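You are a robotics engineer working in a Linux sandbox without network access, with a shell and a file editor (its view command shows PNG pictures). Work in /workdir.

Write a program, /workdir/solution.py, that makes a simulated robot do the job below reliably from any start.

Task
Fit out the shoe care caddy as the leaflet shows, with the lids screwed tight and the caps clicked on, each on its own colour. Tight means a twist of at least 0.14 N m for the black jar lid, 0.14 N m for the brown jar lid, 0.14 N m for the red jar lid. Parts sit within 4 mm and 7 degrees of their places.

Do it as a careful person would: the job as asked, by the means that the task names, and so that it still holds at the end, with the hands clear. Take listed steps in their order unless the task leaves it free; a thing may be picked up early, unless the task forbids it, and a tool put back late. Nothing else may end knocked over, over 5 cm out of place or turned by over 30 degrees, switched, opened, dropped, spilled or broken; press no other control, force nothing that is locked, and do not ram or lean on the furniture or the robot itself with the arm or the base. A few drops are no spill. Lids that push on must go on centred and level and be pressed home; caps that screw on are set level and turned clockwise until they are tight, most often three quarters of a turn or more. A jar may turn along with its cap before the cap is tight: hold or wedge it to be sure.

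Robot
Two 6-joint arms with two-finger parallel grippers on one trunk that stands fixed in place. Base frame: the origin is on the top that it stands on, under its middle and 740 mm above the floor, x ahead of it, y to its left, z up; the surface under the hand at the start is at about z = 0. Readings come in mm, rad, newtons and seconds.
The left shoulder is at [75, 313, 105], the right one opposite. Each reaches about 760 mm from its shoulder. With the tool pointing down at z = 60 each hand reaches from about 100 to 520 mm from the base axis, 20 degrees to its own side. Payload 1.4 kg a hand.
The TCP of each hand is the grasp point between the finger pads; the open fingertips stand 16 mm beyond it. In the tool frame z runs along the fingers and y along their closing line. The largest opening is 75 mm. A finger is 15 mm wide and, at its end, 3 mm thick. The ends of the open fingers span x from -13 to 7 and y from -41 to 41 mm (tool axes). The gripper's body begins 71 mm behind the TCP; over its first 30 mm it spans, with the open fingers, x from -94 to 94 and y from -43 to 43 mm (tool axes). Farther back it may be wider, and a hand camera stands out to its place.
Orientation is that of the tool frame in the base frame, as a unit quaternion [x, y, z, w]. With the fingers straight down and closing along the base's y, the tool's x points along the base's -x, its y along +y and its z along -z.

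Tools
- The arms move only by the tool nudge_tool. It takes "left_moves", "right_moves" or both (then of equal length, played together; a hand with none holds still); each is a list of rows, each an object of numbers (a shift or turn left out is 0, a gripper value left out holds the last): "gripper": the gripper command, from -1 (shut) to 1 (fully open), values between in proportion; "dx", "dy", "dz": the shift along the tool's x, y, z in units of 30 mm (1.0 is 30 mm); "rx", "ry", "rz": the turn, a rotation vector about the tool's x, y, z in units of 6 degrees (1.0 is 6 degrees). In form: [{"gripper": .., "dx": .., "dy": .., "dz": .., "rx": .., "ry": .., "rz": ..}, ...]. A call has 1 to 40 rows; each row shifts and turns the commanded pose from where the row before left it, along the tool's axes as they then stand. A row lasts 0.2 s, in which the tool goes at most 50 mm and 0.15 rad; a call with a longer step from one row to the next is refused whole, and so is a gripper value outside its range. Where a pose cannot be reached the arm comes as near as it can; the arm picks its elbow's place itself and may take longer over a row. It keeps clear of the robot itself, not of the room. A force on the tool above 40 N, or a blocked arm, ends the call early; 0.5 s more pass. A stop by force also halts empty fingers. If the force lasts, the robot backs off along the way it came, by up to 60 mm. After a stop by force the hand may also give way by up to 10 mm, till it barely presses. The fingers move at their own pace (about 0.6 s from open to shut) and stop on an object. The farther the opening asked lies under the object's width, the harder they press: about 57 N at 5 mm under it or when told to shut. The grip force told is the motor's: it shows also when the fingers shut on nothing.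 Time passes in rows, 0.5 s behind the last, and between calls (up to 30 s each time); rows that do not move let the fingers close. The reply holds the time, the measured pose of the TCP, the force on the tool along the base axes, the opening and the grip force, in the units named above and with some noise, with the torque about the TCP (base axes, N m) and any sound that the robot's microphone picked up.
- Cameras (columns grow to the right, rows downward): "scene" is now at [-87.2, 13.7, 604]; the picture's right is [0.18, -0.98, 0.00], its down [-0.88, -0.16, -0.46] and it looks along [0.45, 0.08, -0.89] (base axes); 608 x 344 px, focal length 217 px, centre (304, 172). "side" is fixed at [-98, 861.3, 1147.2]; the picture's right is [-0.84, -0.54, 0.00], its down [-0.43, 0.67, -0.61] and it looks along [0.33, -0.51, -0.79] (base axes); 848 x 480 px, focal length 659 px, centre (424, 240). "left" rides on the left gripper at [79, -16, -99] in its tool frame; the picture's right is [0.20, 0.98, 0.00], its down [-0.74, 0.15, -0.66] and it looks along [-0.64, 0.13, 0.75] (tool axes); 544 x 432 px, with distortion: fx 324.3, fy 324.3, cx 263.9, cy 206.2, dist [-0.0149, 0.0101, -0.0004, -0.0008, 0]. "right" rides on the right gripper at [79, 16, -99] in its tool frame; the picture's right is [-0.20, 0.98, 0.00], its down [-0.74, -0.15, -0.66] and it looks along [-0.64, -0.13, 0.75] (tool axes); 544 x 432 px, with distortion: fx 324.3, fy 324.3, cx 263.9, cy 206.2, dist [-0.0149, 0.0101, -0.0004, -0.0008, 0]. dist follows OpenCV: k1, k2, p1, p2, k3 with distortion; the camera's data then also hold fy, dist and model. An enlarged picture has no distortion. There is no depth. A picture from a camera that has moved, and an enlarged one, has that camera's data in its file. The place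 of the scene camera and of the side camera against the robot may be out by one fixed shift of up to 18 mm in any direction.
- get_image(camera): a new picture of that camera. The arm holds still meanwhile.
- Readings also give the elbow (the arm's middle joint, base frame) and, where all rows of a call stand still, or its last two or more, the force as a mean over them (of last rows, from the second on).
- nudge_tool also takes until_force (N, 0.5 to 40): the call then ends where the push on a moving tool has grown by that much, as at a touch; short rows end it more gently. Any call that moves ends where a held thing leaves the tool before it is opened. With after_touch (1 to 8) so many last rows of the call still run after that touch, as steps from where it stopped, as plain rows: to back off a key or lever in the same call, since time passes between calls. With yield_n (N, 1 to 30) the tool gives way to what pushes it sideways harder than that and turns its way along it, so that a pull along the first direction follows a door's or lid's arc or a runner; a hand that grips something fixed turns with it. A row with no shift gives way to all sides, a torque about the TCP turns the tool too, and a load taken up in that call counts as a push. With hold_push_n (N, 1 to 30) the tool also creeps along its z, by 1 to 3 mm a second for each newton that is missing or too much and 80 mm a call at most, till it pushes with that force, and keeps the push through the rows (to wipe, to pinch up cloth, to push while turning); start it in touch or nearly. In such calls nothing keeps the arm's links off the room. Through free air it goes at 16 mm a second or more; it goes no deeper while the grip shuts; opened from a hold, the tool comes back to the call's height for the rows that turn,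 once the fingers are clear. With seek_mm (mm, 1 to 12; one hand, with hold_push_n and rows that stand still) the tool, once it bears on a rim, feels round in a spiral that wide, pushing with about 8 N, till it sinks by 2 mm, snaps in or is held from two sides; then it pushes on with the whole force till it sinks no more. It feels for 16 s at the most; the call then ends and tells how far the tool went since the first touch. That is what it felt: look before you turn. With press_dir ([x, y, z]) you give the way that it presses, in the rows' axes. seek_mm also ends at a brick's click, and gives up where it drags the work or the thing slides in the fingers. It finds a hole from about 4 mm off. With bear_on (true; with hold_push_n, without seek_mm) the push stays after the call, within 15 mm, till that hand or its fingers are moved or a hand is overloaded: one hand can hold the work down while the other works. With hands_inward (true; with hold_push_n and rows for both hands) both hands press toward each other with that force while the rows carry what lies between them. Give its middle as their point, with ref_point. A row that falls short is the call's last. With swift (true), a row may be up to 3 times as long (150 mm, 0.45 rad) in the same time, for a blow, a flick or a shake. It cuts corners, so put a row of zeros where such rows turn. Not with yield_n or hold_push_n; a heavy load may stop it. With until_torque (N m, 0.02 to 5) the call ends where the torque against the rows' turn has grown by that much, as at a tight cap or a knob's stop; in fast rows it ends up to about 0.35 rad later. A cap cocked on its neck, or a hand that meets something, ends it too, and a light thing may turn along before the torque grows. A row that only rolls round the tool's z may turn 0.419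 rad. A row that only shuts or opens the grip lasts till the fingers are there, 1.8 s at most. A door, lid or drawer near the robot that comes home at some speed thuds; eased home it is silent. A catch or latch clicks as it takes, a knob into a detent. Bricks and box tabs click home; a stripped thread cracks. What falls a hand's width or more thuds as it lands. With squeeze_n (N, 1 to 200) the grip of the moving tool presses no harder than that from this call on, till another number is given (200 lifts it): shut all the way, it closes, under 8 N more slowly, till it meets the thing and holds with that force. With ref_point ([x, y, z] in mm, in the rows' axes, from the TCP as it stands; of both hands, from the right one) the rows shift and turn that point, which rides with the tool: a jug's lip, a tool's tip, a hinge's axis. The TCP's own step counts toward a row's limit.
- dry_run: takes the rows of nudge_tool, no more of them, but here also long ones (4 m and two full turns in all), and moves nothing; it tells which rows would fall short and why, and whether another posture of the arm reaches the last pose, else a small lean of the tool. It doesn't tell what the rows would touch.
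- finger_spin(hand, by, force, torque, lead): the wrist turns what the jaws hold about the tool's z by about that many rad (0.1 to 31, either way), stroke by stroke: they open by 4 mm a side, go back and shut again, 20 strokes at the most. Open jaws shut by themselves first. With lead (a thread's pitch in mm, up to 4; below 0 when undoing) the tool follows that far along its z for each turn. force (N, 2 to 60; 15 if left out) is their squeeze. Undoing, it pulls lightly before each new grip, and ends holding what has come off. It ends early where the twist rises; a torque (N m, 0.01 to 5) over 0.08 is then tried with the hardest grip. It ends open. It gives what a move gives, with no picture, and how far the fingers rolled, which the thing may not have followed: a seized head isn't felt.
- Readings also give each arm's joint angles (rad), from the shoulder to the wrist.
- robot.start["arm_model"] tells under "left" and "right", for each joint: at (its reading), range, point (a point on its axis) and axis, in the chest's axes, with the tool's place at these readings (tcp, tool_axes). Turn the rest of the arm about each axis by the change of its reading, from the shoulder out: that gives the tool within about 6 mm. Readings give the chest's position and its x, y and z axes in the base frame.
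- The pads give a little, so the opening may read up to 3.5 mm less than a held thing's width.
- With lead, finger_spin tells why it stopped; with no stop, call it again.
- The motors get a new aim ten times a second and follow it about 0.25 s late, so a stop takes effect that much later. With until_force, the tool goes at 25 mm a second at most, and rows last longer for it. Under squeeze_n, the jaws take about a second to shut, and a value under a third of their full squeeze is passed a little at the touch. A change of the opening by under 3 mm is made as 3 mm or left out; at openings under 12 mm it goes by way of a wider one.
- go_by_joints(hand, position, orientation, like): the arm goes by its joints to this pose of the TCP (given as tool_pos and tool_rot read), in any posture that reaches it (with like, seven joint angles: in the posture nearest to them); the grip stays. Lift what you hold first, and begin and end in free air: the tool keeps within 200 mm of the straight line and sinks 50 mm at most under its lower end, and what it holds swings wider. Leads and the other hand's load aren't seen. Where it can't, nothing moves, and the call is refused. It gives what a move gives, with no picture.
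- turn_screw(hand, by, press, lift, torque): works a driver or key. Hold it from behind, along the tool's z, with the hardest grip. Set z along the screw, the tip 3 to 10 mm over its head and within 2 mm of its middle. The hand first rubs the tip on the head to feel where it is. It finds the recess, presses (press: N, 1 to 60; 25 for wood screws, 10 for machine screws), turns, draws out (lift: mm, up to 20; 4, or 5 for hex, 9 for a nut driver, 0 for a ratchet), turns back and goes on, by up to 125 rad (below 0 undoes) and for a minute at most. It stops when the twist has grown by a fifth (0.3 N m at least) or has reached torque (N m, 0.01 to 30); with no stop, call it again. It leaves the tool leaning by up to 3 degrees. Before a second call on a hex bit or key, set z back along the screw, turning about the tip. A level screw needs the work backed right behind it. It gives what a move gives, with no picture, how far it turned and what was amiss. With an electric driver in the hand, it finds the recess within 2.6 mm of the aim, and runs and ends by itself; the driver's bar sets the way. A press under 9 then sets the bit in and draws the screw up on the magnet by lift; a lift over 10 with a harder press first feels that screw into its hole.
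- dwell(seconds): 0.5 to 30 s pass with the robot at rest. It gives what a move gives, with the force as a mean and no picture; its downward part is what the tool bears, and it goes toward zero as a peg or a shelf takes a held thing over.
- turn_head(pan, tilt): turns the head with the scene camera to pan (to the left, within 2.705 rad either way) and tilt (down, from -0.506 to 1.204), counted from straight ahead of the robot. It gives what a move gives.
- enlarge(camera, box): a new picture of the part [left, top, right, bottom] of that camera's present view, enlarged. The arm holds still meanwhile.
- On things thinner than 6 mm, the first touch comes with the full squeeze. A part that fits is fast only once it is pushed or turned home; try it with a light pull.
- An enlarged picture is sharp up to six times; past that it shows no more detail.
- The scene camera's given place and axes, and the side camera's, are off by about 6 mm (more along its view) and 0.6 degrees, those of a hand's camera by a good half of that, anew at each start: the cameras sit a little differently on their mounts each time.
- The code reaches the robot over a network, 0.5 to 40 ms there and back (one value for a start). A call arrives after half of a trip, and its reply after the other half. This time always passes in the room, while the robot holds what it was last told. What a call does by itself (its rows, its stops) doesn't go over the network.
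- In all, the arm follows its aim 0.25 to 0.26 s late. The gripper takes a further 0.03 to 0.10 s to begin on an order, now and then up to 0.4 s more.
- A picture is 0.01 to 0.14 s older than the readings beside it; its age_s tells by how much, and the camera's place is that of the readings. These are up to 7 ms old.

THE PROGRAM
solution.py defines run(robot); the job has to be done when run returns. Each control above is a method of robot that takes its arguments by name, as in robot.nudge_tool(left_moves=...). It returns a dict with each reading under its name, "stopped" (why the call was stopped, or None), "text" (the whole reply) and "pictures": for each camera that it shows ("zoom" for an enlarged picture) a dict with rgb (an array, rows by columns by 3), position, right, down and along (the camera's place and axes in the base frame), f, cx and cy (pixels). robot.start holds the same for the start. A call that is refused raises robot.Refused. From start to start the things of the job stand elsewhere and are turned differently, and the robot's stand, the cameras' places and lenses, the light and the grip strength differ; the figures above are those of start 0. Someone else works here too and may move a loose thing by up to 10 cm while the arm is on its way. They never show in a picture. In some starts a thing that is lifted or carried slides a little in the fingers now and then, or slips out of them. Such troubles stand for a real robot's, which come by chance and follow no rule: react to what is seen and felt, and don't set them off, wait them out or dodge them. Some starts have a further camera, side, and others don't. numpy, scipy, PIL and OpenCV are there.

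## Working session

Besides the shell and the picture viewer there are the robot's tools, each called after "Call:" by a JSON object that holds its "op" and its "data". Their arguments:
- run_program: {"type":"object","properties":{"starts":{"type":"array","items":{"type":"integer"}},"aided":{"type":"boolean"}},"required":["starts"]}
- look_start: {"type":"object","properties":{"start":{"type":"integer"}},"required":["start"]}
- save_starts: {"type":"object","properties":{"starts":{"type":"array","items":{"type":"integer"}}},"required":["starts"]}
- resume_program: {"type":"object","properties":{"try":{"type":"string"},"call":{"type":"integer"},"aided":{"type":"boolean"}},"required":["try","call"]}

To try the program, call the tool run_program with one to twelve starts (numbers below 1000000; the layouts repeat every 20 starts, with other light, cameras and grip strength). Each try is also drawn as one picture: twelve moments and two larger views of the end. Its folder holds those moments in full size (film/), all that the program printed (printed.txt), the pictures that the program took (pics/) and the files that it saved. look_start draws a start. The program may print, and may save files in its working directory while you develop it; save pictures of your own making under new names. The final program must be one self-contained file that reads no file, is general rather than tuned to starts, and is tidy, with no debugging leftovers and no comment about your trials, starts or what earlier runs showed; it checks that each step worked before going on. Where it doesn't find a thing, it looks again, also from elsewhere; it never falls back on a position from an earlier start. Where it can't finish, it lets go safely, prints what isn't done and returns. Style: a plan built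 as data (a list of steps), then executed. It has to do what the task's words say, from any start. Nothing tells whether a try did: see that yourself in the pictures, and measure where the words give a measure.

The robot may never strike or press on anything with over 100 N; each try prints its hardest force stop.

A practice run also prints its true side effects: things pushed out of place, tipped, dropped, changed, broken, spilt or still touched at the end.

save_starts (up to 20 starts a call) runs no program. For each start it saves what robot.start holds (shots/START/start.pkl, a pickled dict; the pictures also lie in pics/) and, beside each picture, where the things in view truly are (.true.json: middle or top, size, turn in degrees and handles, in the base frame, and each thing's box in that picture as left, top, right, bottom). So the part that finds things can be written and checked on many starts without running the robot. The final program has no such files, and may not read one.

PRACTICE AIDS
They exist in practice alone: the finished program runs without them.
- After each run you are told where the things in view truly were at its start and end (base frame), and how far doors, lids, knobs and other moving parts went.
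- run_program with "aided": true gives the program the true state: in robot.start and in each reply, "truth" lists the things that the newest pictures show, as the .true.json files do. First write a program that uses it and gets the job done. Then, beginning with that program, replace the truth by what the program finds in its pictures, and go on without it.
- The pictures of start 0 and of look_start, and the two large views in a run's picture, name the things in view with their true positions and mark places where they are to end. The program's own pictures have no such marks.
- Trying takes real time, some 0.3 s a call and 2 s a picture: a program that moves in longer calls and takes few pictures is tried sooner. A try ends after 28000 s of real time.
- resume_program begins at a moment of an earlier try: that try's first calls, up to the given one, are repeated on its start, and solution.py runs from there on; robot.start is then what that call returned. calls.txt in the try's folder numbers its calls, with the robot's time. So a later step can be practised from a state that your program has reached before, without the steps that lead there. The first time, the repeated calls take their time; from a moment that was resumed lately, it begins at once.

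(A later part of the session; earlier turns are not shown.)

```bash
cd /workdir/dev && cat survey.py parts.py
```

```text
from rig import *
from itertools import product

# ------------------------------------------------------------------ survey

def in_axes(frame, spread):
    """A covariance given in the room's axes, in those of a frame."""
    turn = np.kron(np.eye(2), frame[:3, :3].T)
    return turn @ spread @ turn.T


def on_table(thing, frame):
    """The nearest pose flat on the table, and how unsure that is."""
    flat = pose([*frame[:2, 3], 0], rot("z", np.arctan2(frame[1, 0], frame[0, 0])))
    return flat, spread_of([10, 10, 0.2], [0.03, 0.03, 4])


# The things that stand about: name, shape, the middle and the radius of the part
# of the table to search first, and the headings to try.
FURNISHINGS = [
    ("rack", rack_shape(), (420, 400), 200, headings(range(-110, -69, 5))),
    ("caddy", caddy_shape(), (310, 60), 220, headings(range(0, 180, 10))),
    ("mat", mat_shape(), (330, -230), 200, headings(range(-16, 17, 8))),
    ("low tub", tub_shape(152.4, 82.7, 51.4, 40, (25, 75, 160)), (340, -480), 140, headings(range(-16, 17, 8))),
    ("high tub", tub_shape(145, 115, 103, 95, (185, 115, 135)), (330, 670), 140, headings(range(-12, 13, 6))),
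    ("leaflet", leaflet_shape(), (470, 80), 140, headings(range(-6, 7, 6))),
]
TIPPINGS = np.array([expm(deg(angle) * turn[0]) for angle in range(0, 21, 2) for turn in headings(range(0, 360, 15))])
NEEDED = ("caddy", "rack")
TILES = [(x, y) for y in (-280, 50, 380) for x in (390, 215)]  # views from the head that cover the table
SMALL_TILES = [(x, y) for y in range(-380, 500, 210) for x in (400, 220)]  # and from the hands


class Survey(Rig):
    """Finds the things on the table, and finds out how the cameras and arms sit."""

    def poised(self, arm, swing, radius, height):
        place = np.r_[FOOT[arm.hand][:2], height] + radius * rot("z", swing)[:, 0]
        return inverse(arm.hand, pose(place, tool_axes(swing, deg(25))))

    def parking(self, arm):
        return self.poised(arm, SIDE[arm.hand] * deg(95), 400, 240)

    def travel(self, arm, goal, grip=None):
        """Take the hand and its load to these joint angles, round what is in the way."""
        load = arm.load and (arm.load, arm.load.local)
        planner = Planner(arm.load, self.bodies(arm, arm.load))
        stations = planner.way(arm, arm.q, goal, max(arm.opening, grip or 0), load)
        if stations is None:
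            raise Trouble(f"there is no free way for the {arm.hand} arm")
        self.follow(arm, stations[1:] or [goal], grip)

    def park(self, arm):
        if np.abs(arm.q - self.parking(arm)).max() > 0.2:
            self.travel(arm, self.parking(arm))

    def go_alone(self, arm, goal, grip=None):
        """As travel, with the other arm out of the way."""
        for other in self.arms:
            if other is not arm:
                self.park(other)
        self.travel(arm, goal, grip)

    def wake(self):
        """Raise the arms out of the head's view, and see how each camera sits over its fingers."""
        for arm in self.arms:
            self.sight(self.view_of(arm.camera, self.robot.start["pictures"][arm.hand]), arm)
            rungs = Planner(None, []).ladder(arm, arm.q, arm.opening, None)[0]
            self.follow(arm, [*rungs[1:9], self.poised(arm, arm.q[0], 330, 240), self.parking(arm)])
        self.call("turn_head", pan=0.0, tilt=1.0)
        picture = self.robot.get_image(camera="scene")["pictures"]["scene"]
        self.head.put(View(picture).told, spread_of(11, 0.6))
        self.wide = self.view_of(self.head, picture)

    def doubt(self, thing):
        """How a thing may have moved without anybody having taken it away."""
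        if isinstance(thing.parent, Arm):
            pads = adjoint(inv(thing.local) @ pose(PAD))
            return pads @ spread_of([3, 0.3, 3], [1.5, 6, 1.5]) @ pads.T
        if thing.parent is self.things["rack"]:
            return thing.spread([1, 1, 0.1], 1.5)
        if thing.parent is not None:
            return thing.spread([1, 1, 0.3], 0.5) if thing.done else thing.spread([2, 2, 1], 3)
        keep = np.diag([1, 1, 1, 1, 1, 0.01 if isinstance(thing, Part) and thing.kind.round else 1])
        return keep @ in_axes(thing.frame, spread_of([6, 6, 0.1], [0.1, 0.1, 4])) @ keep

    def confirm(self, view, thing):
        """Fit a thing where it should be or near there, and take in what is seen."""
        fit = self.fit(view, thing)
        if isinstance(thing, Thing) and fit.count >= 15 and not (fit.good and fit.share > 0.7):
            wider = self.fit(view, thing, self.doubt(thing))
            slid = isinstance(thing.parent, Arm) and thing.tilt_between(wider.frame, thing.frame) > deg(5)
            wider.good &= wider.share > 0.75 and wider.merit > wider.share - 0.02 or not slid
            if wider.good and (not fit.good or wider.share > fit.share + 0.08 and wider.hits > 1.15 * fit.hits):
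                thing.loosen(self.doubt(thing))
                fit = wider
        if fit.good:
            self.accept(view, thing, fit)
        return fit

    def look(self, arm, *things):
        view = self.hand_view(arm)
        fits = [self.confirm(view, thing) for thing in things]
        for thing, fit in zip(things, fits):
            if fit.good and self.turn_about(view, thing):
                raise Trouble(f"the {thing.name} is the other way round")
        return fits

    def turn_about(self, view, cap):
        """A cap's outline is the same either way, but its open end is darker inside than on its rim.
        Turn the cap about if the view shows the other end than was thought."""
        if not (isinstance(cap, Part) and cap.kind is CAP and not isinstance(cap.parent, Part)):
            return False
        eye, length, angles = view.camera.frame[:3, 3], cap.shape.high[2], deg(np.arange(0, 360, 10))
        facing = unit(apply(inv(cap.frame), eye) - cap.shape.middle)[2]
        rings = apply(cap.frame, [[(r * np.cos(a), r * np.sin(a), length * (facing > 0)) for a in angles]
                                  for r in (7, 9, 12.7, 13.4, 14.1)])
        view.frame = view.camera.frame
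        pixels, reach = view.project(rings), np.linalg.norm(rings - eye, axis=-1)
        depths = trace(self.bodies(cap), eye, view.rays(pixels.reshape(-1, 2)))[0].reshape(reach.shape)
        seen = (view.inside(pixels) & (depths > reach - 2)).all(0)
        if abs(facing) < 0.35 or seen.sum() < 22 or view.f < 0.7 * reach.mean():
            return False
        light = np.log(view.sample(pixels[:, seen])[..., 2] + 25)
        low, middle = np.percentile(light[2:].max(0) - light[:2].mean(0), [25, 50])
        log('   cap end', cap.name, 'facing %.2f low %.2f middle %.2f' % (facing, low, middle))  # dev
        if not (low > 0.15 if facing > 0 else middle < 0.08):
            return False
        cap.put(cap.local @ pose(length * UP, rot("x", np.pi)), cap.spread(1.5, 2), cap.parent)
        return True

    def judge(self, view, thing, frame, settle):
        """Try a thing near a pose: how well it fits the view (0 to 1), and where.
        settle gives the nearest pose in which it can rest, and how unsure that is."""
        score, thing.known = 0.0, True
        for _ in range(2):
            thing.put(*settle(thing, frame))
            fit = self.fit(view, thing, within=3 + thing.shape.radius / 12)
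            score, frame = fit.share * colour_fit(view, thing.shape, fit.frame, self.bodies(thing)), fit.frame
            if fit.count < 15 or score < 0.15:
                break
        thing.known = False
        return score * min(fit.count / (15 + 0.1 * len(thing.shape.points)), 1), frame

    def adopt(self, view, thing, frame, settle):
        """Take a thing as found; where it stands on the table tells nothing about the camera."""
        thing.put(*settle(thing, frame))
        thing.known = True
        fit = self.fit(view, thing, within=3 + thing.shape.radius / 12)
        thing.loosen(in_axes(thing.frame, spread_of([100, 100, 0], 0)))
        self.accept(view, thing, fit)

    def from_hands(self, points):
        """Views of these points from the nearer free hand, each with its point and the radius that it covers."""
        for point in points:
            arm = max((arm for arm in self.arms if not arm.load), key=lambda arm: SIDE[arm.hand] * point[1])
            q = self.overlook(arm, np.array([*point[:2], 20.0]), -35 * SIDE[arm.hand], 0)
            if q is not None:
                self.go_alone(arm, q)
                yield self.hand_view(arm), point, 150

    def spot_furnishing(self, thing, view, middle, radius, axes):
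        """Search a view for a large thing around a point; True if it is there."""
        thing.known, view.frame = False, view.camera.frame
        whole = joined([(thing.shape, np.eye(4)), *((rider.shape, rider.local) for rider in self.riders(thing))])
        frames = scan(view, whole, [pose([*middle, 0], turn) for turn in axes], self.bodies(), radius, 8, 200)
        frames = [frame for frame in frames if frame[0, 3] > 160][:5]
        if frames and view is self.wide:
            view = self.head_view(frames[0][:3, 3] if thing.name == "leaflet" else apply(frames[0], thing.shape.middle), 500)
        if thing.name == "caddy":
            frames += [frame @ pose(rotation=rot("z", np.pi)) for frame in frames]
        trials = [self.judge(view, thing, frame, on_table) for frame in frames]
        log('furnishing', thing.name, [(round(s, 2), f[:2, 3].round()) for s, f in trials])  # dev
        score, frame = max(trials, key=lambda trial: trial[0], default=(0, None))
        if score > (0.25 if thing.name in NEEDED else 0.15):
            self.adopt(view, thing, frame, on_table)
        return thing.known

    def find_furnishing(self, thing, middle, radius, axes):
        """Search for a large thing near a point; if the job needs it, also everywhere and from the hands."""
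        every = headings(range(0, 360, 10))
        if not (self.spot_furnishing(thing, self.wide, middle, radius, axes) or thing.name not in NEEDED
                or self.spot_furnishing(thing, self.wide_view(), (330, 0), 600, every)
                or any(self.spot_furnishing(thing, *sight, every) for sight in self.from_hands([middle, *TILES]))):
            raise Trouble(f"the {thing.name} is not to be seen")

    def grounds(self):
        return [self.things[name] for name in (*NEEDED, "mat") if self.things[name].known]

    def ground_near(self, point):
        return min(self.grounds(), key=lambda ground: np.linalg.norm(apply(ground.frame, ground.shape.middle)[:2] - point[:2]))

    def terrain(self, points):
        """The height of the top under each point, and how far that is from changing."""
        level, margin = np.zeros(len(points)), np.full(len(points), FAR)
        for ground in self.grounds():
            local = apply(inv(ground.frame), points)
            beyond = np.maximum(ground.shape.low - local, local - ground.shape.high)[:, :2].max(1)
            level[beyond < 0], margin = MAT_TOP, np.minimum(margin, np.abs(beyond))
        return level, margin

    def rests(self, part, frame):
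        """The poses near this one in which a loose part can rest: flat, or tipped over a mat's edge."""
        axes = min((a for attitude, _ in part.attitudes() for a in attitude), key=lambda a: -a[2] @ frame[2, :3])
        if part.kind.round and abs(axes[2, 2]) < 0.5:
            flat = rot("z", np.arctan2(frame[0, 2], -frame[1, 2])) @ rot("x", np.pi / 2)
        else:
            sine = np.cross(frame[:3, :3] @ axes[2], UP)
            flat = expm(unit(sine) * np.arcsin(np.linalg.norm(sine))) @ frame[:3, :3]
        middle = apply(frame, part.shape.middle) * [1, 1, 0]
        points = (np.vstack([part.shape.points, part.skin]) - part.shape.middle) @ flat.T
        heights = (self.terrain(middle + points)[0] - TIPPINGS[:, 2] @ points.T).max(1)
        found = []
        for off_centre in ((0, 0), (5, 0), (-5, 0), (0, 5), (0, -5)):
            k = np.argmin(heights + TIPPINGS[:, 2, :2] @ off_centre + 6 * np.arccos(TIPPINGS[:, 2, 2]) * (part.kind is not LID))
            rest = pose(middle + heights[k] * UP, TIPPINGS[k] @ flat) @ pose(-part.shape.middle)
            found += [rest] if all(part.tilt_between(rest, other) > deg(6) for other in found) else []
        return found

    def settled(self, part, frame):
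        """The nearest pose in which a part can rest, and how unsure that is."""
        rest = min(self.rests(part, frame), key=lambda rest: part.tilt_between(rest, frame))
        level = self.terrain(apply(rest, part.skin))[0]
        flat = np.ptp(level) == 0 or np.abs(rest[2, :3]).max() > 0.9999
        room = spread_of([5, 5, 0.3], [0.1, 0.1, 8]) if flat else spread_of([5, 5, 1], [2.5, 2.5, 8])
        keep = np.diag([1, 1, 1, 1, 1, 0.01 if part.kind.round else 1])
        return rest, keep @ in_axes(rest, room) @ keep + spread_of(0.01, 0.001)

    def guess(self, part, view, middle, radius):
        """Poses around a point in which a view may show a loose part, with their scores."""
        view.frame, guesses, rivals = view.camera.frame, [], self.bodies()
        for attitude, chance in part.attitudes():
            frames = [part.resting(np.array(middle[:2]), axes, MAT_TOP / 2) for axes in attitude]
            free = [frame for frame in scan(view, part.shape, frames, rivals, radius, 4, 20)
                    if view.inside(view.project(apply(frame, part.skin))).all()
                    and clearances(part.balls(frame), rivals).min() > -7]
            for rest in [rest for frame in free[:3] for rest in self.rests(part, frame)]:
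                score, frame = self.judge(view, part, rest, self.settled)
                score *= clearances(part.balls(frame), rivals).min() > -7
                log('   spot', part.name, f'{score:.2f}', frame[:3, 3], frame[2, :3])  # dev
                guesses.append((score * chance, frame, view))
            if any(score > (0.8 if part.kind in (BOTTLE, CAP) else 0.5) for score, *_ in guesses):
                break
        return guesses

    def spot(self, part, sights):
        """Search views for a loose part; True if it is there."""
        part.known, guesses = False, []
        for sight in sights:
            guesses = sorted(guesses + self.guess(part, *sight), key=lambda guess: -guess[0])
            if guesses and guesses[0][0] > 0.62:
                break
        if guesses and guesses[0][0] > 0.36:
            best, frame, view = guesses[0]
            self.adopt(view, part, frame, self.settled)
            part.guesses = []
            for score, frame, _ in guesses:
                guess = inv(part.frame) @ frame
                if score > 0.6 * best and all(part.differs(guess, other) for _, other in part.guesses):
                    part.guesses.append((score, guess))
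        return part.known

    def second_opinion(self, view, part):
        """Choose among the guesses at a part's pose by another view; False if that shows none of them."""
        if self.fit(view, part).count < 40:
            return True
        trials = [(score, *self.judge(view, part, frame, self.settled))
                  for score, frame in [(score, part.frame @ guess) for score, guess in part.guesses]]
        log('   opinion', part.name, [(round(a, 2), round(b, 2), f[2, :3]) for a, b, f in trials])  # dev
        _, score, frame = max(trials, key=lambda trial: trial[0] + trial[1])
        if score > 0.25:
            self.adopt(view, part, frame, self.settled)
            self.turn_about(view, part)
            part.guesses = [(score, np.eye(4))]
        return part.known

    def search_by_head(self, parts, points):
        """Search around these points for those of the parts that aren't known."""
        missing = [part for part in parts if not part.known]
        sights = [(self.head_view([*point[:2], 20], 650), point, 260) for point in points if missing]
        for part in missing:
            self.spot(part, sights)

    def search_by_hands(self, parts, points):
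        for point in points:
            missing = [part for part in parts if not part.known]
            for sight, part in product(self.from_hands([point] if missing else []), missing):
                self.spot(part, [sight])

    def overlook(self, arm, point, turn, tilt):
        """Joint angles at which the hand's camera looks at a point from well above, best past the fingers."""
        away, options = point[:2] - FOOT[arm.hand][:2], []
        for swerve, extra, aside, distance in product((0, -0.5), range(-30, 41, 10), (12, 2, -8), range(290, 480, 45)):
            axes = tool_axes(np.arctan2(away[1], away[0]) + deg(turn) * (1 + swerve), deg(tilt + extra))
            camera = pose(rotation=axes) @ arm.camera.local @ pose(rotation=rot("x", deg(aside)))
            q = arm.joints_for(pose(point - distance * camera[:3, 2] - camera[:3, 3], axes))
            options.append((awkwardness(arm, q) - swerve + abs(extra) / 20 - aside / 12 + distance / 200, q))
        bodies = [*self.bodies(arm), (STAND, np.eye(4))]
        return next((q for cost, q in sorted(options, key=lambda entry: entry[0])
                     if cost < np.inf and clearances(arm_skin(arm, q, 75), bodies).min() > 45), None)

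    def calibrate(self, arm):
        """Look at known things from a few postures, which shows how the arm's readings are off."""
        own = self.things["rack" if arm.hand == "left" else "mat"]
        caddy = self.things["caddy"]
        for thing, turn, tilt in ((own, 0, 0), (caddy, 30, -10), (caddy, -30, 10)):
            q = self.overlook(arm, apply(thing.frame, thing.shape.middle), turn, tilt) if thing.known else None
            if q is not None:
                self.go_alone(arm, q)
                view = self.hand_view(arm)
                self.sight(view, arm)
                for other in sorted(self.grounds(), key=lambda other: other is not thing):
                    self.sight(view, other)
                log('arm', arm.hand, np.degrees(arm.errors[:9]), arm.errors[9:12])  # dev

    def inspect(self, parts):
        """Take a second look at loose parts from the hands, and search for those that aren't there."""
        seen = [part for part in parts if part.known]
        while seen:
            group = [part for part in seen if gap(part.frame, seen[0].frame)[0] < 150]
            for view, point, _ in self.from_hands([np.mean([part.frame[:2, 3] for part in group], 0)]):
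                self.confirm(view, self.ground_near(point))
                for part in group:
                    if not self.second_opinion(view, part):
                        log('doubted', part.name, part.frame[:3, 3], part.frame[2, :3])  # dev
                        self.spot(part, [(view, part.frame[:2, 3], 60)])
            seen = [part for part in seen if part not in group]
        self.search_by_hands(parts, SMALL_TILES)
        self.search_by_head(parts, TILES)

    def parts(self):
        return [self.things[step.name] for step in PLAN]

    def loose(self):
        """The parts that lie about, the large ones first."""
        return sorted((part for part in self.parts() if part.parent is None), key=lambda part: -np.prod(part.shape.high))

    def survey(self):
        for name, shape, *_ in FURNISHINGS:
            self.things[name] = Thing(self.belief, name, shape)
        for step in PLAN:
            part = self.things[step.name] = Part(self.belief, step)
            if step.racked:
                part.put(pose([*step.racked, MAT_TOP]), part.spread([0.6, 0.4, 0.2], 0.5), self.things["rack"])
                part.known = True
        self.wake()
        for name, _, *where in FURNISHINGS:
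            self.find_furnishing(self.things[name], *where)
        self.search_by_head(self.loose(), TILES)
        for arm in self.arms:
            self.calibrate(arm)
        self.inspect(self.loose())
from belief import *

# ------------------------------------------------------------------- parts

PAD = np.array([-2.0, 0.0, 8.0])  # the middle of the finger pads, in the tool's frame
LYING, UPSIDE_DOWN = [turn @ rot("x", np.pi / 2) for turn in headings(range(0, 360, 15))], rot("x", np.pi)


@dataclass(frozen=True)
class Kind:
    build: object  # makes the shape
    width: float  # between the fingers
    spots: tuple  # (x, z) where the pads may take it, the best first
    depth: float  # how far it goes into or onto its seat
    round: bool = True


DIVIDER = Kind(divider_shape, 6.0, ((28, 29), (45, 29), (-15, 29), (-45, 29)), 42.0, round=False)
PANEL = Kind(panel_shape, 6.0, ((0, 104), (62, 84), (-62, 84), (85, 58), (-85, 58)), 42.0, round=False)
HORN = Kind(horn_shape, 4.0, ((0, 90),), 28.3, round=False)
JAR = Kind(jar_shape, 50.0, ((0, 27),), 9.6)
LID = Kind(lid_shape, 52.0, ((0, 10.5), (0, 12.5), (0, 15)), 8.0)
BOTTLE = Kind(bottle_shape, 30.0, ((0, 60), (0, 45)), 17.6)
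CAP = Kind(cap_shape, 29.8, ((0, 14), (0, 17)), 18.0)
DAUBER = Kind(dauber_shape, 25.0, ((0, 96),), 29.6)


@dataclass(frozen=True)
class Step:
    """One line of the leaflet: a part, what it goes on, and where on that."""
    name: str
    kind: Kind
    colour: str
    base: str
    seat: tuple  # x, y, z and turn (degrees) in the base's frame
    action: str = "insert"
    racked: tuple = None  # x and y of its holder on the rack


PLAN = [
    Step("first divider", DIVIDER, None, "caddy", (-47.5, 0, FLOOR, 90), racked=(0, -55)),
    Step("second divider", DIVIDER, None, "caddy", (47.5, 0, FLOOR, 90), racked=(0, -110)),
    Step("handle panel", PANEL, None, "caddy", (0, 0, FLOOR, 0), racked=(0, 0)),
    Step("black jar", JAR, "black", "caddy", (-95, -45, FLOOR, 0)),
    Step("brown jar", JAR, "brown", "caddy", (0, -45, FLOOR, 0)),
    Step("red jar", JAR, "red", "caddy", (95, -45, FLOOR, 0)),
    Step("black lid", LID, "black", "black jar", (0, 0, 38, 0), "screw"),
    Step("brown lid", LID, "brown", "brown jar", (0, 0, 38, 0), "screw"),
    Step("red lid", LID, "red", "red jar", (0, 0, 38, 0), "screw"),
    Step("white bottle", BOTTLE, "white", "caddy", (-76, 49, FLOOR, 0)),
    Step("blue bottle", BOTTLE, "blue", "caddy", (114, 49, FLOOR, 0)),
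    Step("white cap", CAP, "white", "white bottle", (0, 0, 76, 0), "click"),
    Step("blue cap", CAP, "blue", "blue bottle", (0, 0, 76, 0), "click"),
    Step("black dauber", DAUBER, "black", "caddy", (-117, 49, FLOOR, 0), racked=(-35, -177)),
    Step("brown dauber", DAUBER, "brown", "caddy", (-22, 49, FLOOR, 0), racked=(35, -177)),
    Step("red dauber", DAUBER, "red", "caddy", (73, 49, FLOOR, 0), racked=(-105, -177)),
    Step("shoe horn", HORN, None, "caddy", (20, 49, FLOOR, 0), racked=(100, -177)),
]


class Part(Thing):
    finest = 2.2

    def __init__(self, belief, step):
        kind = step.kind
        super().__init__(belief, step.name, kind.build(PAINT[step.colour]) if step.colour else kind.build())
        self.step, self.kind = step, kind
        self.guesses = [(0.0, np.eye(4))]  # poses from its own that a view left open, with their scores
        self.shunned = []  # the arms and tool poses with which something went wrong
        self.turned = 0.0  # how far it has been screwed on
        self.seat = pose(step.seat[:3], rot("z", deg(step.seat[3])))
        sides = np.vstack([self.shape.edges(np.array(eye))[0] for eye in ((FAR, 0, 0), (0, FAR, 0))])
        self.skin = sides[np.unique((sides // 7).astype(int), axis=0, return_index=True)[1]]

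    def spread(self, shift, turn):
        """As spread_of; a round part's turn about its own axis is of no interest."""
        return spread_of(shift, np.broadcast_to(turn, 3) * [1, 1, 0.01 if self.kind.round else 1])

    def fills(self, opening):
        """Whether shut fingers that stand this far apart can be holding the part."""
        return 0.85 * self.kind.width - 1.5 < opening < self.kind.width + 3

    def tilt_between(self, a, b):
        """The angle between two of its poses, but for a round part's turn about its own axis."""
        return np.arccos(np.clip(a[:3, 2] @ b[:3, 2], -1, 1)) if self.kind.round else gap(a, b)[1]

    def differs(self, a, b):
        return gap(a, b)[0] > 10 or self.tilt_between(a, b) > deg(6)

    def resting(self, xy, axes, level):
        """The pose with these axes whose middle is over xy and that touches the level."""
        lowest = (np.vstack(self.shape.corners) @ axes[2]).min()
        return pose([*(xy - (axes @ self.shape.middle)[:2]), level - lowest], axes)

    def attitudes(self):
        """The ways it can stand or lie on a flat top, and how likely each is."""
        if not self.kind.round:
            return [(LYING, 1.0), (headings(range(0, 180, 15)), 0.9)]
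        return [([np.eye(3)], 1.0), (LYING, 0.65 if self.kind is LID else 0.95), ([UPSIDE_DOWN], 0.7)]

    def balls(self, frame):
        """Its skin in this pose, as balls of no size."""
        return np.c_[apply(frame, self.skin), np.zeros(len(self.skin))]
```

```bash
cd /workdir/dev && cat planning.py models.py
```

```text
from parts import *

# ---------------------------------------------------------------- planning

LEEWAY = 16.0  # the least clearance on the way
TIPS = (0, 0, 16)  # the fingertips, in the tool's frame
STIFF_LINE = np.array([-0.21, 0.0, -0.98])  # from the TCP through the wrist, in the tool's axes
HEAD = np.array([-80.0, 0.0, 610.0])  # about where the head's camera is
STAND = Shape(tubes=[(0, 0, 0, 55, 0, 70, DARK), (-20, 0, 0, 45, 70, 300, DARK), (-60, 0, 0, 60, 300, 600, DARK)],
              vague=[(box(15, 105, s * 195, s * 405, 0, 10), DARK) for s in BOTH], step=FAR)


@lru_cache(maxsize=None)
def gripper_skin(opening):
    """Points on the fingers and balls that fill the gripper: x, y, z and radius."""
    balls = [(x, y, -83, 12) for x in (-82, -63, -44, -25, -6) for y in (-33, -11, 11, 33)]
    balls += [(-44, 0, z, 36) for z in (-118, -150)] + [(x, 0, -110, 14) for x in (5, 30, 55)] + [(79, 0, -104, 30)]
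    for z in np.linspace(FINGER[0, 0], FINGER[-1, 0], 14):
        x0, x1, inner, outer = (np.interp(-z, -FINGER[:, 0], column) for column in FINGER.T[1:])
        for s in BOTH:
            balls += [(x, s * (opening / 2 + outer), z, 0) for x in np.linspace(x0, x1, int((x1 - x0) / 9) + 2)]
            balls += [(x, s * (opening / 2 + inner), z, 0) for x in (x0, x1)]
    return np.array(balls, float)


def arm_skin(arm, q, opening, load=None):
    """The balls that fill the arm at these readings; load is a part and its pose in the hand."""
    tool, points, spins = arm.chain(q)
    hand = gripper_skin(round(opening))
    elbow, knuckle, wrist = points[2:5]
    balls = [np.c_[apply(tool, hand[:, :3]), hand[:, 3]],
             np.c_[[wrist, wrist + 55 * spins[4], knuckle, 0.7 * knuckle + 0.3 * elbow], [42, 38, 50, 42]]]
    if load:
        balls.append(load[0].balls(tool @ load[1]))
    return np.vstack(balls)


def clearances(balls, bodies):
    """The gap between the balls and the table, and each body that is near them."""
    gaps = [(balls[:, 2] - balls[:, 3]).min()]
    for shape, frame in bodies:
        local = (balls[:, :3] - frame[:3, 3]) @ frame[:3, :3]
        near = np.maximum(shape.low - local, local - shape.high).max(1) < balls[:, 3] + 25
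        if near.any():
            gaps.append((shape.distance(local[near]) - balls[near, 3]).min())
    return np.array(gaps)


def own_room(hand, q):
    """The gap between the hand and the upper arm or its foot."""
    tool, points, _ = chain(hand, q)
    balls, gaps = apply(tool, [(79, -16 * SIDE[hand], -119), (-36, 0, -54)]), []
    for a, b, girth in ((points[1], points[2], 0), (points[0] * [1, 1, 0], points[0], 10)):
        share = np.clip((balls - a) @ (b - a) / ((b - a) @ (b - a)), 0, 1)
        gaps.append(np.linalg.norm(balls - a - share[:, None] * (b - a), axis=1) - [66, 112] - girth)
    return np.min(gaps)


def awkwardness(arm, q):
    """A cost for joint angles; infinite when they are out of reach."""
    if slack(q) < 0.03:
        return np.inf
    room = own_room(arm.hand, q) if q[2] > 1.8 else FAR
    if room < 11:
        return np.inf
    return (2 * np.exp(-slack(q) / 0.08) + 4 * np.exp(-(q[2] - LOW[2]) / 0.25) + 8 * np.exp(-room / 12)
            + 0.4 * q[4] ** 2 + 0.1 * q[5] ** 2)


def bearing(tool, force):
    """The force on the tool as it bears down.  The soft wrist would rather push along
    the fingers; a little of that is left, but too little to shove the caddy."""
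    line = tool[:3, :3] @ STIFF_LINE
    slant = line[:2] / line[2]
    return force * np.r_[slant * min(1, 0.15 / (np.linalg.norm(slant) + 1e-6)), 1]


@dataclass(eq=False)
class Site:
    """A place where a part rests."""
    base: Thing  # what it is on; None for the table
    rest: np.ndarray  # its pose in the room
    rise: float  # how far it has to be lifted to come clear
    margin: float  # the gap between it and each open finger
    push: float = 0.0  # how hard the hand may have to bear on it


@dataclass
class Stance:
    """Where the tool is as it takes or sets down a part, and the ways there."""
    rest: np.ndarray  # the part's pose
    tool: np.ndarray
    back: np.ndarray  # the open hand, drawn back
    lifted: np.ndarray  # the hand with the part lifted clear
    cost: float
    sweep: float = 0.0  # how far the hand can turn a lid from here


@dataclass
class Leg:
    """One carry of a part, from a stance to a stance."""
    arm: Arm
    hold: np.ndarray  # the part's pose in the hand
    source: Stance
    target: Stance
    cost: float
    base: Thing = None  # what the part is set on; None for the table
    seat: np.ndarray = None  # its pose there
    shift: float = 0.0  # along a plate, from where the cameras put it to where it is felt to go in
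    strain: tuple = (0.0, 0.0, 0.0)  # on the seat: the hand's turn, its push, and a correction of that


def holds(part, lying):
    """The poses that a part may have in the hand, with their costs, the best first."""
    tilts = [*range(-170, 181, 10), *range(-135, 136, 90)] if lying else range(-20, 51, 10)
    found = [(0.3 * rank + min(((tilt - 15) / 35) ** 2, 1.5), inv(pose([x, 0, z], tool_axes(0, deg(tilt))) @ pose(-PAD)))
             for rank, (x, z) in enumerate(part.kind.spots) for tilt in tilts]
    return sorted(found, key=lambda entry: entry[0])


def twins(part, rest):
    """The poses in which a part looks the same and can be taken with a level grip."""
    if not part.kind.round:
        return [rest, rest @ pose(rotation=rot("z", np.pi))]
    if abs(rest[2, 2]) > 0.7:
        level, turns = -np.arctan2(rest[1, 0], rest[0, 0]) * np.sign(rest[2, 2]), np.arange(36) * 10
    else:
        level, turns = np.arctan2(rest[2, 1], rest[2, 0]), (0, 180, 12, -12, 168, 192)
    return [rest @ pose(rotation=rot("z", level + deg(turn))) for turn in turns]


def tipped(tool, pivot, swing, angle):
    """The tool turned about a point so that it points farther away from the shoulder."""
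    turn = expm(-angle * rot("z", swing)[:, 1])
    return pose(pivot + turn @ (tool[:3, 3] - pivot), turn @ tool[:3, :3])


def stand_off(part, hold):
    """How far the hand draws back for its fingertips to clear the part."""
    points = apply(hold, part.skin)
    return float(np.clip(32 - points[np.abs(points[:, 0]) < 30, 2].min(), 40, 75))


class Planner:
    """Finds grasps and ways for one part among the bodies around it."""

    def __init__(self, part, bodies, room=2.0):
        self.part, self.bodies, self.memory = part, [*bodies, (STAND, np.eye(4))], {}
        self.room = room  # the least clearance at a grasp

    def crowding(self, arm, tool, opening, extra=()):
        """A cost for how near the hand comes to other things; infinite when it touches."""
        gaps = clearances(arm_skin(arm, arm.joints_for(tool), opening), [*self.bodies, *extra])
        return np.inf if gaps.min() < self.room else float(np.sum(4 * np.exp(-gaps / 4)))

    def blindness(self, arm, stance):
        """A cost for how little the hand's camera and the head see of the part's foot at a stance, just lifted."""
        frame = shifted(stance.rest, (self.part.kind.depth + 5) * UP)
        tool = frame @ inv(stance.rest) @ stance.tool
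        foot = apply(frame, self.part.skin[self.part.skin[:, 2] < 15])
        bodies = [(self.part.shape, frame), (gripper_shape(round(self.part.kind.width)), tool), *self.bodies[:-1]]
        seen = [np.mean(trace(bodies, eye, unit(foot - eye))[0] > np.linalg.norm(foot - eye, axis=1) - 3)
                for eye in (apply(tool, arm.camera.local[:3, 3]), HEAD)]
        return np.maximum(1 - np.array(seen) / 0.4, 0) @ [5, 2]

    def rise(self):
        """How far the part has to be lifted to come out of where it is."""
        return next((z for z in range(15, 55, 5)
                     if clearances(self.part.balls(shifted(self.part.frame, z * UP)), self.bodies).min() > 5), 55)

    def options(self, arm, hold, site):
        """The stances for each twin of the pose, with only the cost of their joint angles."""
        back = pose([0, 0, -stand_off(self.part, hold)])
        for twin in twins(self.part, site.rest):
            tool = twin @ inv(hold)
            stance = Stance(twin, tool, tool @ back, shifted(tool, site.rise * UP), np.inf)
            if tool[2, 2] < 0.35:
                stance.cost = awkwardness(arm, arm.joints_for(tool))
            q, excess = arm.joints_for(stance.back) if stance.cost < np.inf else None, 0.0
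            if q is not None and q[3] > HIGH[3] - 0.06:
                excess = min(q[3] - HIGH[3] + 0.08, deg(15))
                stance.back = tipped(stance.back, apply(stance.back, TIPS), q[0], excess)
            if stance.cost < np.inf:
                ends = [arm.joints_for(stance.back), arm.joints_for(stance.lifted)]
                if site.push:
                    ends.append(strained(arm.hand, arm.joints_for(tool), twin[:3, 3], bearing(tool, site.push)))
                stance.cost = max(stance.cost, *(awkwardness(arm, end) for end in ends)) + 8 * excess
                stance.cost += sum(4 * np.exp(-np.sum(np.divide(gap(tool, other), [25, deg(25)]) ** 2))
                                   for culprit, other in self.part.shunned if culprit is arm)
            yield stance

    def stance(self, arm, hold, site):
        """The best stance at a site, or None."""
        best, opening, key = None, self.part.kind.width + 2 * site.margin, (arm.hand, hold.tobytes(), site)
        if key in self.memory:
            return self.memory[key]
        for stance in sorted(self.options(arm, hold, site), key=lambda s: s.cost):
            bound = best.cost if best else np.inf
            if stance.cost >= bound:
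                break
            stance.cost += self.crowding(arm, stance.tool, opening, [(self.part.shape, stance.rest)])
            if stance.cost < bound:
                ways = (blend(stance.tool, stance.back, 0.4), stance.back, blend(stance.tool, stance.lifted, 0.5),
                        stance.lifted)
                stance.cost += max(self.crowding(arm, tool, opening) for tool in ways)
            if stance.cost < bound and site.push and self.part.kind is DAUBER:
                stance.cost += self.blindness(arm, stance)
            if stance.cost < bound:
                best = stance
        self.memory[key] = best
        return best

    def turning_stance(self, arm, hold, site):
        """The stance from which the hand can turn a lid farthest clockwise, or None."""
        options, opening = list(self.options(arm, hold, site)), self.part.kind.width + 2 * site.margin
        for stance in options:
            if stance.cost < np.inf:
                stance.cost += self.crowding(arm, stance.tool, opening)
        best, best_cost = None, np.inf
        for first, stance in enumerate(options):
            for count in range(2, 10):
                costs = [options[first - k].cost for k in range(count + 1)]
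                cost = 0.5 * (max(costs) + np.mean(costs)) + 14 / count
                if cost < best_cost and self.crowding(arm, stance.back, opening) < np.inf:
                    best, best_cost = replace(stance, cost=cost, sweep=deg(10 * count)), cost
        return best

    def leg(self, arms, start, goal, bound):
        """The best carry between two sites that costs less than bound, or None."""
        best, order = None, sorted((goal, start), key=lambda site: abs(site.rest[2, 2]) < 0.7)
        for arm in arms:
            for cost, hold in holds(self.part, min(start.rest[2, 2], goal.rest[2, 2]) < 0.7):
                for site in order:
                    stance = self.stance(arm, hold, site) if cost < bound else None
                    cost += stance.cost if stance else np.inf
                if cost < bound:
                    source, target = (self.stance(arm, hold, site) for site in (start, goal))
                    if self.way(arm, arm.joints_for(source.lifted), arm.joints_for(target.lifted),
                                self.part.kind.width, (self.part, hold)):
                        best, bound = Leg(arm, hold, source, target, cost, goal.base), cost
        return best

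    def journey(self, arms, start, goal, stages, bound=np.inf):
        """The best series of carries that stops at one site of each stage, or None."""
        if not stages:
            leg = self.leg(arms, start, goal, bound)
            return leg and [leg]
        best = None
        for stop in stages[-1]:
            last = self.leg(arms, stop, goal, bound)
            before = last and self.journey(arms, start, stop, stages[:-1], bound - last.cost)
            if before:
                best = [*before, last]
                bound = sum(leg.cost for leg in best) - 2 * len(stages)
        return best

    def ladder(self, arm, q, opening, load):
        """Joint angles that climb from q, tipping the hand outward only as far as it has to."""
        def room(joints):
            return clearances(arm_skin(arm, joints, opening, load), self.bodies).min()

        rungs, rooms = [q], [room(q)]
        for _ in range(16):
            tool = arm.tool_at(rungs[-1])
            pivot, swing, options = apply(tool, load[1][:3, 3] if load else TIPS), rungs[-1][0], []
            for tip, inward in ((0, 0), (4, 0), (0, 8), (8, 0), (4, 8), (12, 0), (8, 12), (0, -8), (8, -8), (4, -20)):
                step = 14 * UP - inward * rot("z", swing)[:, 0]
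                joints = arm.joints_for(shifted(tipped(tool, pivot, swing, deg(tip)), step))
                if (slack(joints) >= min(0.05, slack(rungs[-1])) and joints[2] > min(0.6, rungs[-1][2] - 0.01)
                        and own_room(arm.hand, joints) >= min(15, own_room(arm.hand, rungs[-1]))):
                    options.append((room(joints), joints))
                    if options[-1][0] >= min(rooms[-1] - 0.5, LEEWAY):
                        break
            best = max(options, key=lambda entry: entry[0], default=(-np.inf, None))
            if best[0] < min(rooms[-1] - 0.5, 4.0):
                break
            rooms.append(best[0])
            rungs.append(best[1])
        return rungs, rooms

    def free(self, arm, a, b, opening, load, leeway):
        count = int(np.abs((b - a) * [500, 500, 400, 280, 220, 160]).max() / 18) + 2
        probes = (a + (b - a) * (k + 1) / count for k in np.argsort(np.arange(1, count) * 0.618 % 1))
        return all(clearances(arm_skin(arm, q, opening, load), self.bodies).min() >= leeway and own_room(arm.hand, q) > 8
                   for q in probes)

    def way(self, arm, start, goal, opening, load=None):
        """Joint angles to pass from start to goal, or None."""
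        (up, up_rooms), (down, down_rooms) = (self.ladder(arm, q, opening, load) for q in (start, goal))
        pairs = [(i, j) for i in range(len(up)) for j in range(len(down)) if min(up_rooms[i], down_rooms[j]) >= LEEWAY]
        pairs.sort(key=lambda pair: sum(pair) + 0.5 * max(pair))
        for i, j in pairs[:40:2] + pairs[40::6] + pairs[-1:]:
            if self.free(arm, up[i], down[j], opening, load, LEEWAY):
                return up[:i + 1] + down[j::-1]
        for i, j in pairs[-1:]:
            high = np.array([(up[i][0] + down[j][0]) / 2, 0.0, 1.3, 0.9, 0.0, (up[i][5] + down[j][5]) / 2])
            if all(self.free(arm, q, high, opening, load, LEEWAY) for q in (up[i], down[j])):
                return up[:i + 1] + [high] + down[j::-1]
        return None
from vision import *
from functools import lru_cache

# ------------------------------------------------------------------ models
# Sizes in mm.  Each thing's frame is at the middle of its underside.

PAINT = {"red": ((198, 48, 55), (142, 26, 27)), "brown": ((166, 89, 42), (130, 64, 27)),
         "black": ((48, 45, 48), (30, 25, 25)), "white": ((228, 218, 212), (212, 202, 192)),
         "blue": ((47, 86, 149), (29, 64, 123))}
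WALNUT, WALNUT_FLOOR = ((130, 82, 58), (78, 42, 26)), ((80, 46, 31), (80, 46, 31))
BEECH, BRISTLE = ((232, 210, 158), (182, 141, 88)), ((231, 211, 159), (168, 134, 94))
BRASS, AMBER = ((220, 185, 80), (62, 28, 6)), ((225, 182, 85), (218, 150, 30))
FELT, SPONGE = ((122, 115, 117), (90, 85, 87)), ((98, 89, 81), (80, 73, 68))
HOLDER, CHOCK = ((205, 155, 95), (145, 98, 55)), ((140, 86, 44), (95, 55, 26))
TUB, PAPER = ((228, 218, 205), (205, 194, 182)), ((228, 218, 210), (228, 218, 210))
DARK = ((50, 46, 46), (50, 46, 46))
ANY = (np.nan,) * 3
BOTH = (-1, 1)
FLOOR, RIM, MAT_TOP = 8.0, 50.0, 8.0


def socket(x, y, z0, z1, colour):
    """The four walls of a slot for the shoe horn."""
    return ([(box(x - 15.9, x + 15.9, y + s * 4.3, y + s * 6.65, z0, z1), colour) for s in BOTH]
            + [(box(x + s * 13.5, x + s * 15.9, y - 4.3, y + 4.3, z0, z1), colour) for s in BOTH])


def caddy_shape():
    x, y = 142.3, 87.3
    blocks = [(box(-x, x, -y, y, 0, FLOOR), WALNUT_FLOOR), *socket(20, 49, FLOOR, 36.3, WALNUT)]
    for s in BOTH:
        blocks += [(box(-150, 150, s * y, s * 95, 0, RIM), WALNUT), (box(s * x, s * 150, -y, y, 0, RIM), WALNUT)]
        for t in BOTH:
            blocks.append((box(s * x, s * (x - 5), t * 3.5, t * 8, FLOOR, 48.7), WALNUT))
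            blocks += [(box(u * 47.5 + t * 3.5, u * 47.5 + t * 7.8, s * y, s * (y - 5), FLOOR, 48.7), WALNUT)
                       for u in BOTH]
    tubes = [(x, -45, 25.6, 29.8, FLOOR, 17.6, WALNUT) for x in (-95, 0, 95)]
    tubes += [(x, 49, 8.2, 12.2, FLOOR, 37.6, BRASS) for x in (-117, -22, 73)]
    tubes += [(x, 49, 15.5, 19.4, FLOOR, 25.6, WALNUT) for x in (-76, 114)]
    return Shape(blocks, tubes, step=3)


def rack_shape():
    blocks = [(box(-145, 145, -215, 24.5, 0, MAT_TOP), FELT), *socket(100, -177, MAT_TOP, 36.3, HOLDER)]
    blocks += [(box(s * 64.4, s * 80, y + t * 3.5, y + t * 8.1, MAT_TOP, 21.6), CHOCK)
               for s in BOTH for t in BOTH for y in (0, -55, -110)]
    return Shape(blocks, [(x, -177, 9.9, 12.2, MAT_TOP, 38.2, HOLDER) for x in (35, -35, -105)])


def mat_shape():
    return Shape([(box(-120.5, 120.5, -120, 120, 0, MAT_TOP), FELT)], step=5)


def tub_shape(a, b, height, cloth_height, cloth):
    levels = ((7, 0), (0, height))
    walls = [[(t * (a - c), s * (b - c - w), z) for t in BOTH for c, z in levels for w in (0, 6)] for s in BOTH]
    walls += [[(s * (a - c - w), t * (b - c - 6), z) for t in BOTH for c, z in levels for w in (0, 6)] for s in BOTH]
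    heap = box(35 - a, a - 35, 20 - b, b - 20, 0, cloth_height)
    return Shape([(wall, TUB) for wall in walls], step=5,
                 vague=[(heap, (cloth, cloth)), (box(7 - a, a - 7, 7 - b, b - 7, 0, 4), (TUB[1], TUB[1]))])


def leaflet_shape():
    foot, rest = ([(0.553 * z + d, y, z) for z in span for y in (-212, 212) for d in (0, 4)]
                  for span in ((0, 130), (130, 266)))
    return Shape([(foot, PAPER)], step=5, vague=[(rest, ANY)])


def divider_shape():
    blocks = [box(-86, -3.7, -3, 3, 0, 42), box(3.7, 86, -3, 3, 0, 42), box(-3.7, 3.7, -3, 3, 0, 21)]
    return Shape([(block, BEECH) for block in blocks], step=3, glossy=True)


def mirrored(outline):
    return [(s * x, z) for x, z in outline for s in BOTH]


def panel_shape():
    blocks = [box(-43.9, 43.9, -3, 3, 0, 42), plate(mirrored([(111, 42), (92.5, 70)]), 6),
              plate(mirrored([(75.2, 96), (62, 116)]), 6)]
    for s in BOTH:
        blocks += [box(s * 51.1, s * 141, -3, 3, 0, 42), box(s * 43.9, s * 51.1, -3, 3, 21.5, 42),
                   plate([(s * 42.5, 70), (s * 42.5, 96), (s * 75.2, 96), (s * 92.5, 70)], 6)]
        for z, t in ((70, 1), (96, -1)):
            blocks += [plate([(s * 42.5, z), (s * (42.5 - a), z + t * b), (s * 39.8, z + t * 2.7)], 6)
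                       for a, b in ((8, 0), (0, 8))]
    return Shape([(block, BEECH) for block in blocks], glossy=True)


def horn_shape():
    outlines = [(11, 0), (11, 40)], [(11, 40), (17.7, 92), (15, 105), (7, 112)]
    return Shape([(plate(mirrored(outline), 4), AMBER) for outline in outlines], step=2.5, glossy=True)


def turned(*sections, glossy=False):
    return Shape(tubes=[(0, 0, *section) for section in sections], step=2.5, glossy=glossy)


def dauber_shape(paint):
    return turned((0, 7.65, 0, 82.2, paint), (0, 12, 82.2, 94.2, paint), (0, 12.3, 94.2, 112, BRISTLE), glossy=True)


def jar_shape(paint):
    return turned((0, 22, 0, 0.8, ANY), (0, 25, 0.8, 8, paint), (0, 25, 8, 28, ANY), (0, 25, 28, 33.2, (paint[1], paint[1])),
                  (19.3, 22.2, 33.2, 46, PAINT["white"]), (0, 19.3, 33.2, 46, paint))


def lid_shape(paint):
    side = (paint[1], paint[1])
    return turned((22.8, 26, 0, 13, side), (0, 26, 13, 14.3, side), (0, 25.05, 14.3, 15, paint), glossy=True)


def bottle_shape(paint):
    paint = (paint[1], paint[1])
    return turned((0, 13.8, 0, 1.2, paint), (0, 15.1, 1.2, 37, paint), (0, 15.1, 37, 56, ANY), (0, 15.1, 56, 73.4, paint),
                  (0, 14, 73.4, 74.4, paint), (0, 11.7, 74.4, 85.5, paint), (0, 10.1, 85.5, 90.8, SPONGE),
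                  (0, 7.3, 90.8, 94, SPONGE), glossy=True)


def cap_shape(paint):
    return turned((12, 14.9, 0, 21, paint), (0, 14.9, 21, 23.3, paint), (0, 13.6, 23.3, 24.6, paint), glossy=True)


# A finger's sections from the tip back: z, x from, x to, inner face, outer face.
FINGER = np.array([(15.6, -5.5, 6.0, 0.0, 3.2), (-6.4, -27.7, 5.4, 1.2, 7.0), (-28.4, -46.8, 4.9, 2.5, 16.1),
                   (-48.4, -70.0, 4.3, 3.6, 25.0), (-62.4, -90.0, 3.9, 4.3, 25.0)])


@lru_cache(maxsize=None)
def gripper_shape(opening):
    blocks = [([(x, s * (opening / 2 + y), z) for z, *span in FINGER[k:k + 2] for x in span[:2] for y in span[2:]], DARK)
              for k in range(len(FINGER) - 1) for s in BOTH]
    body = [(box(-92, 4, -66, 66, -90, -57), DARK), (box(-76, -12, -32, 32, -200, -90), DARK)]
    body.append((box(-12, 85, -18, 18, -150, -112), DARK))
    return Shape(blocks, step=2.5, vague=body)


LINKS = [Shape(vague=[(box(-45, 45, -48, 48, -40, length + 40), ANY)]) for length in (UPPER, FORE, WRIST)]
```

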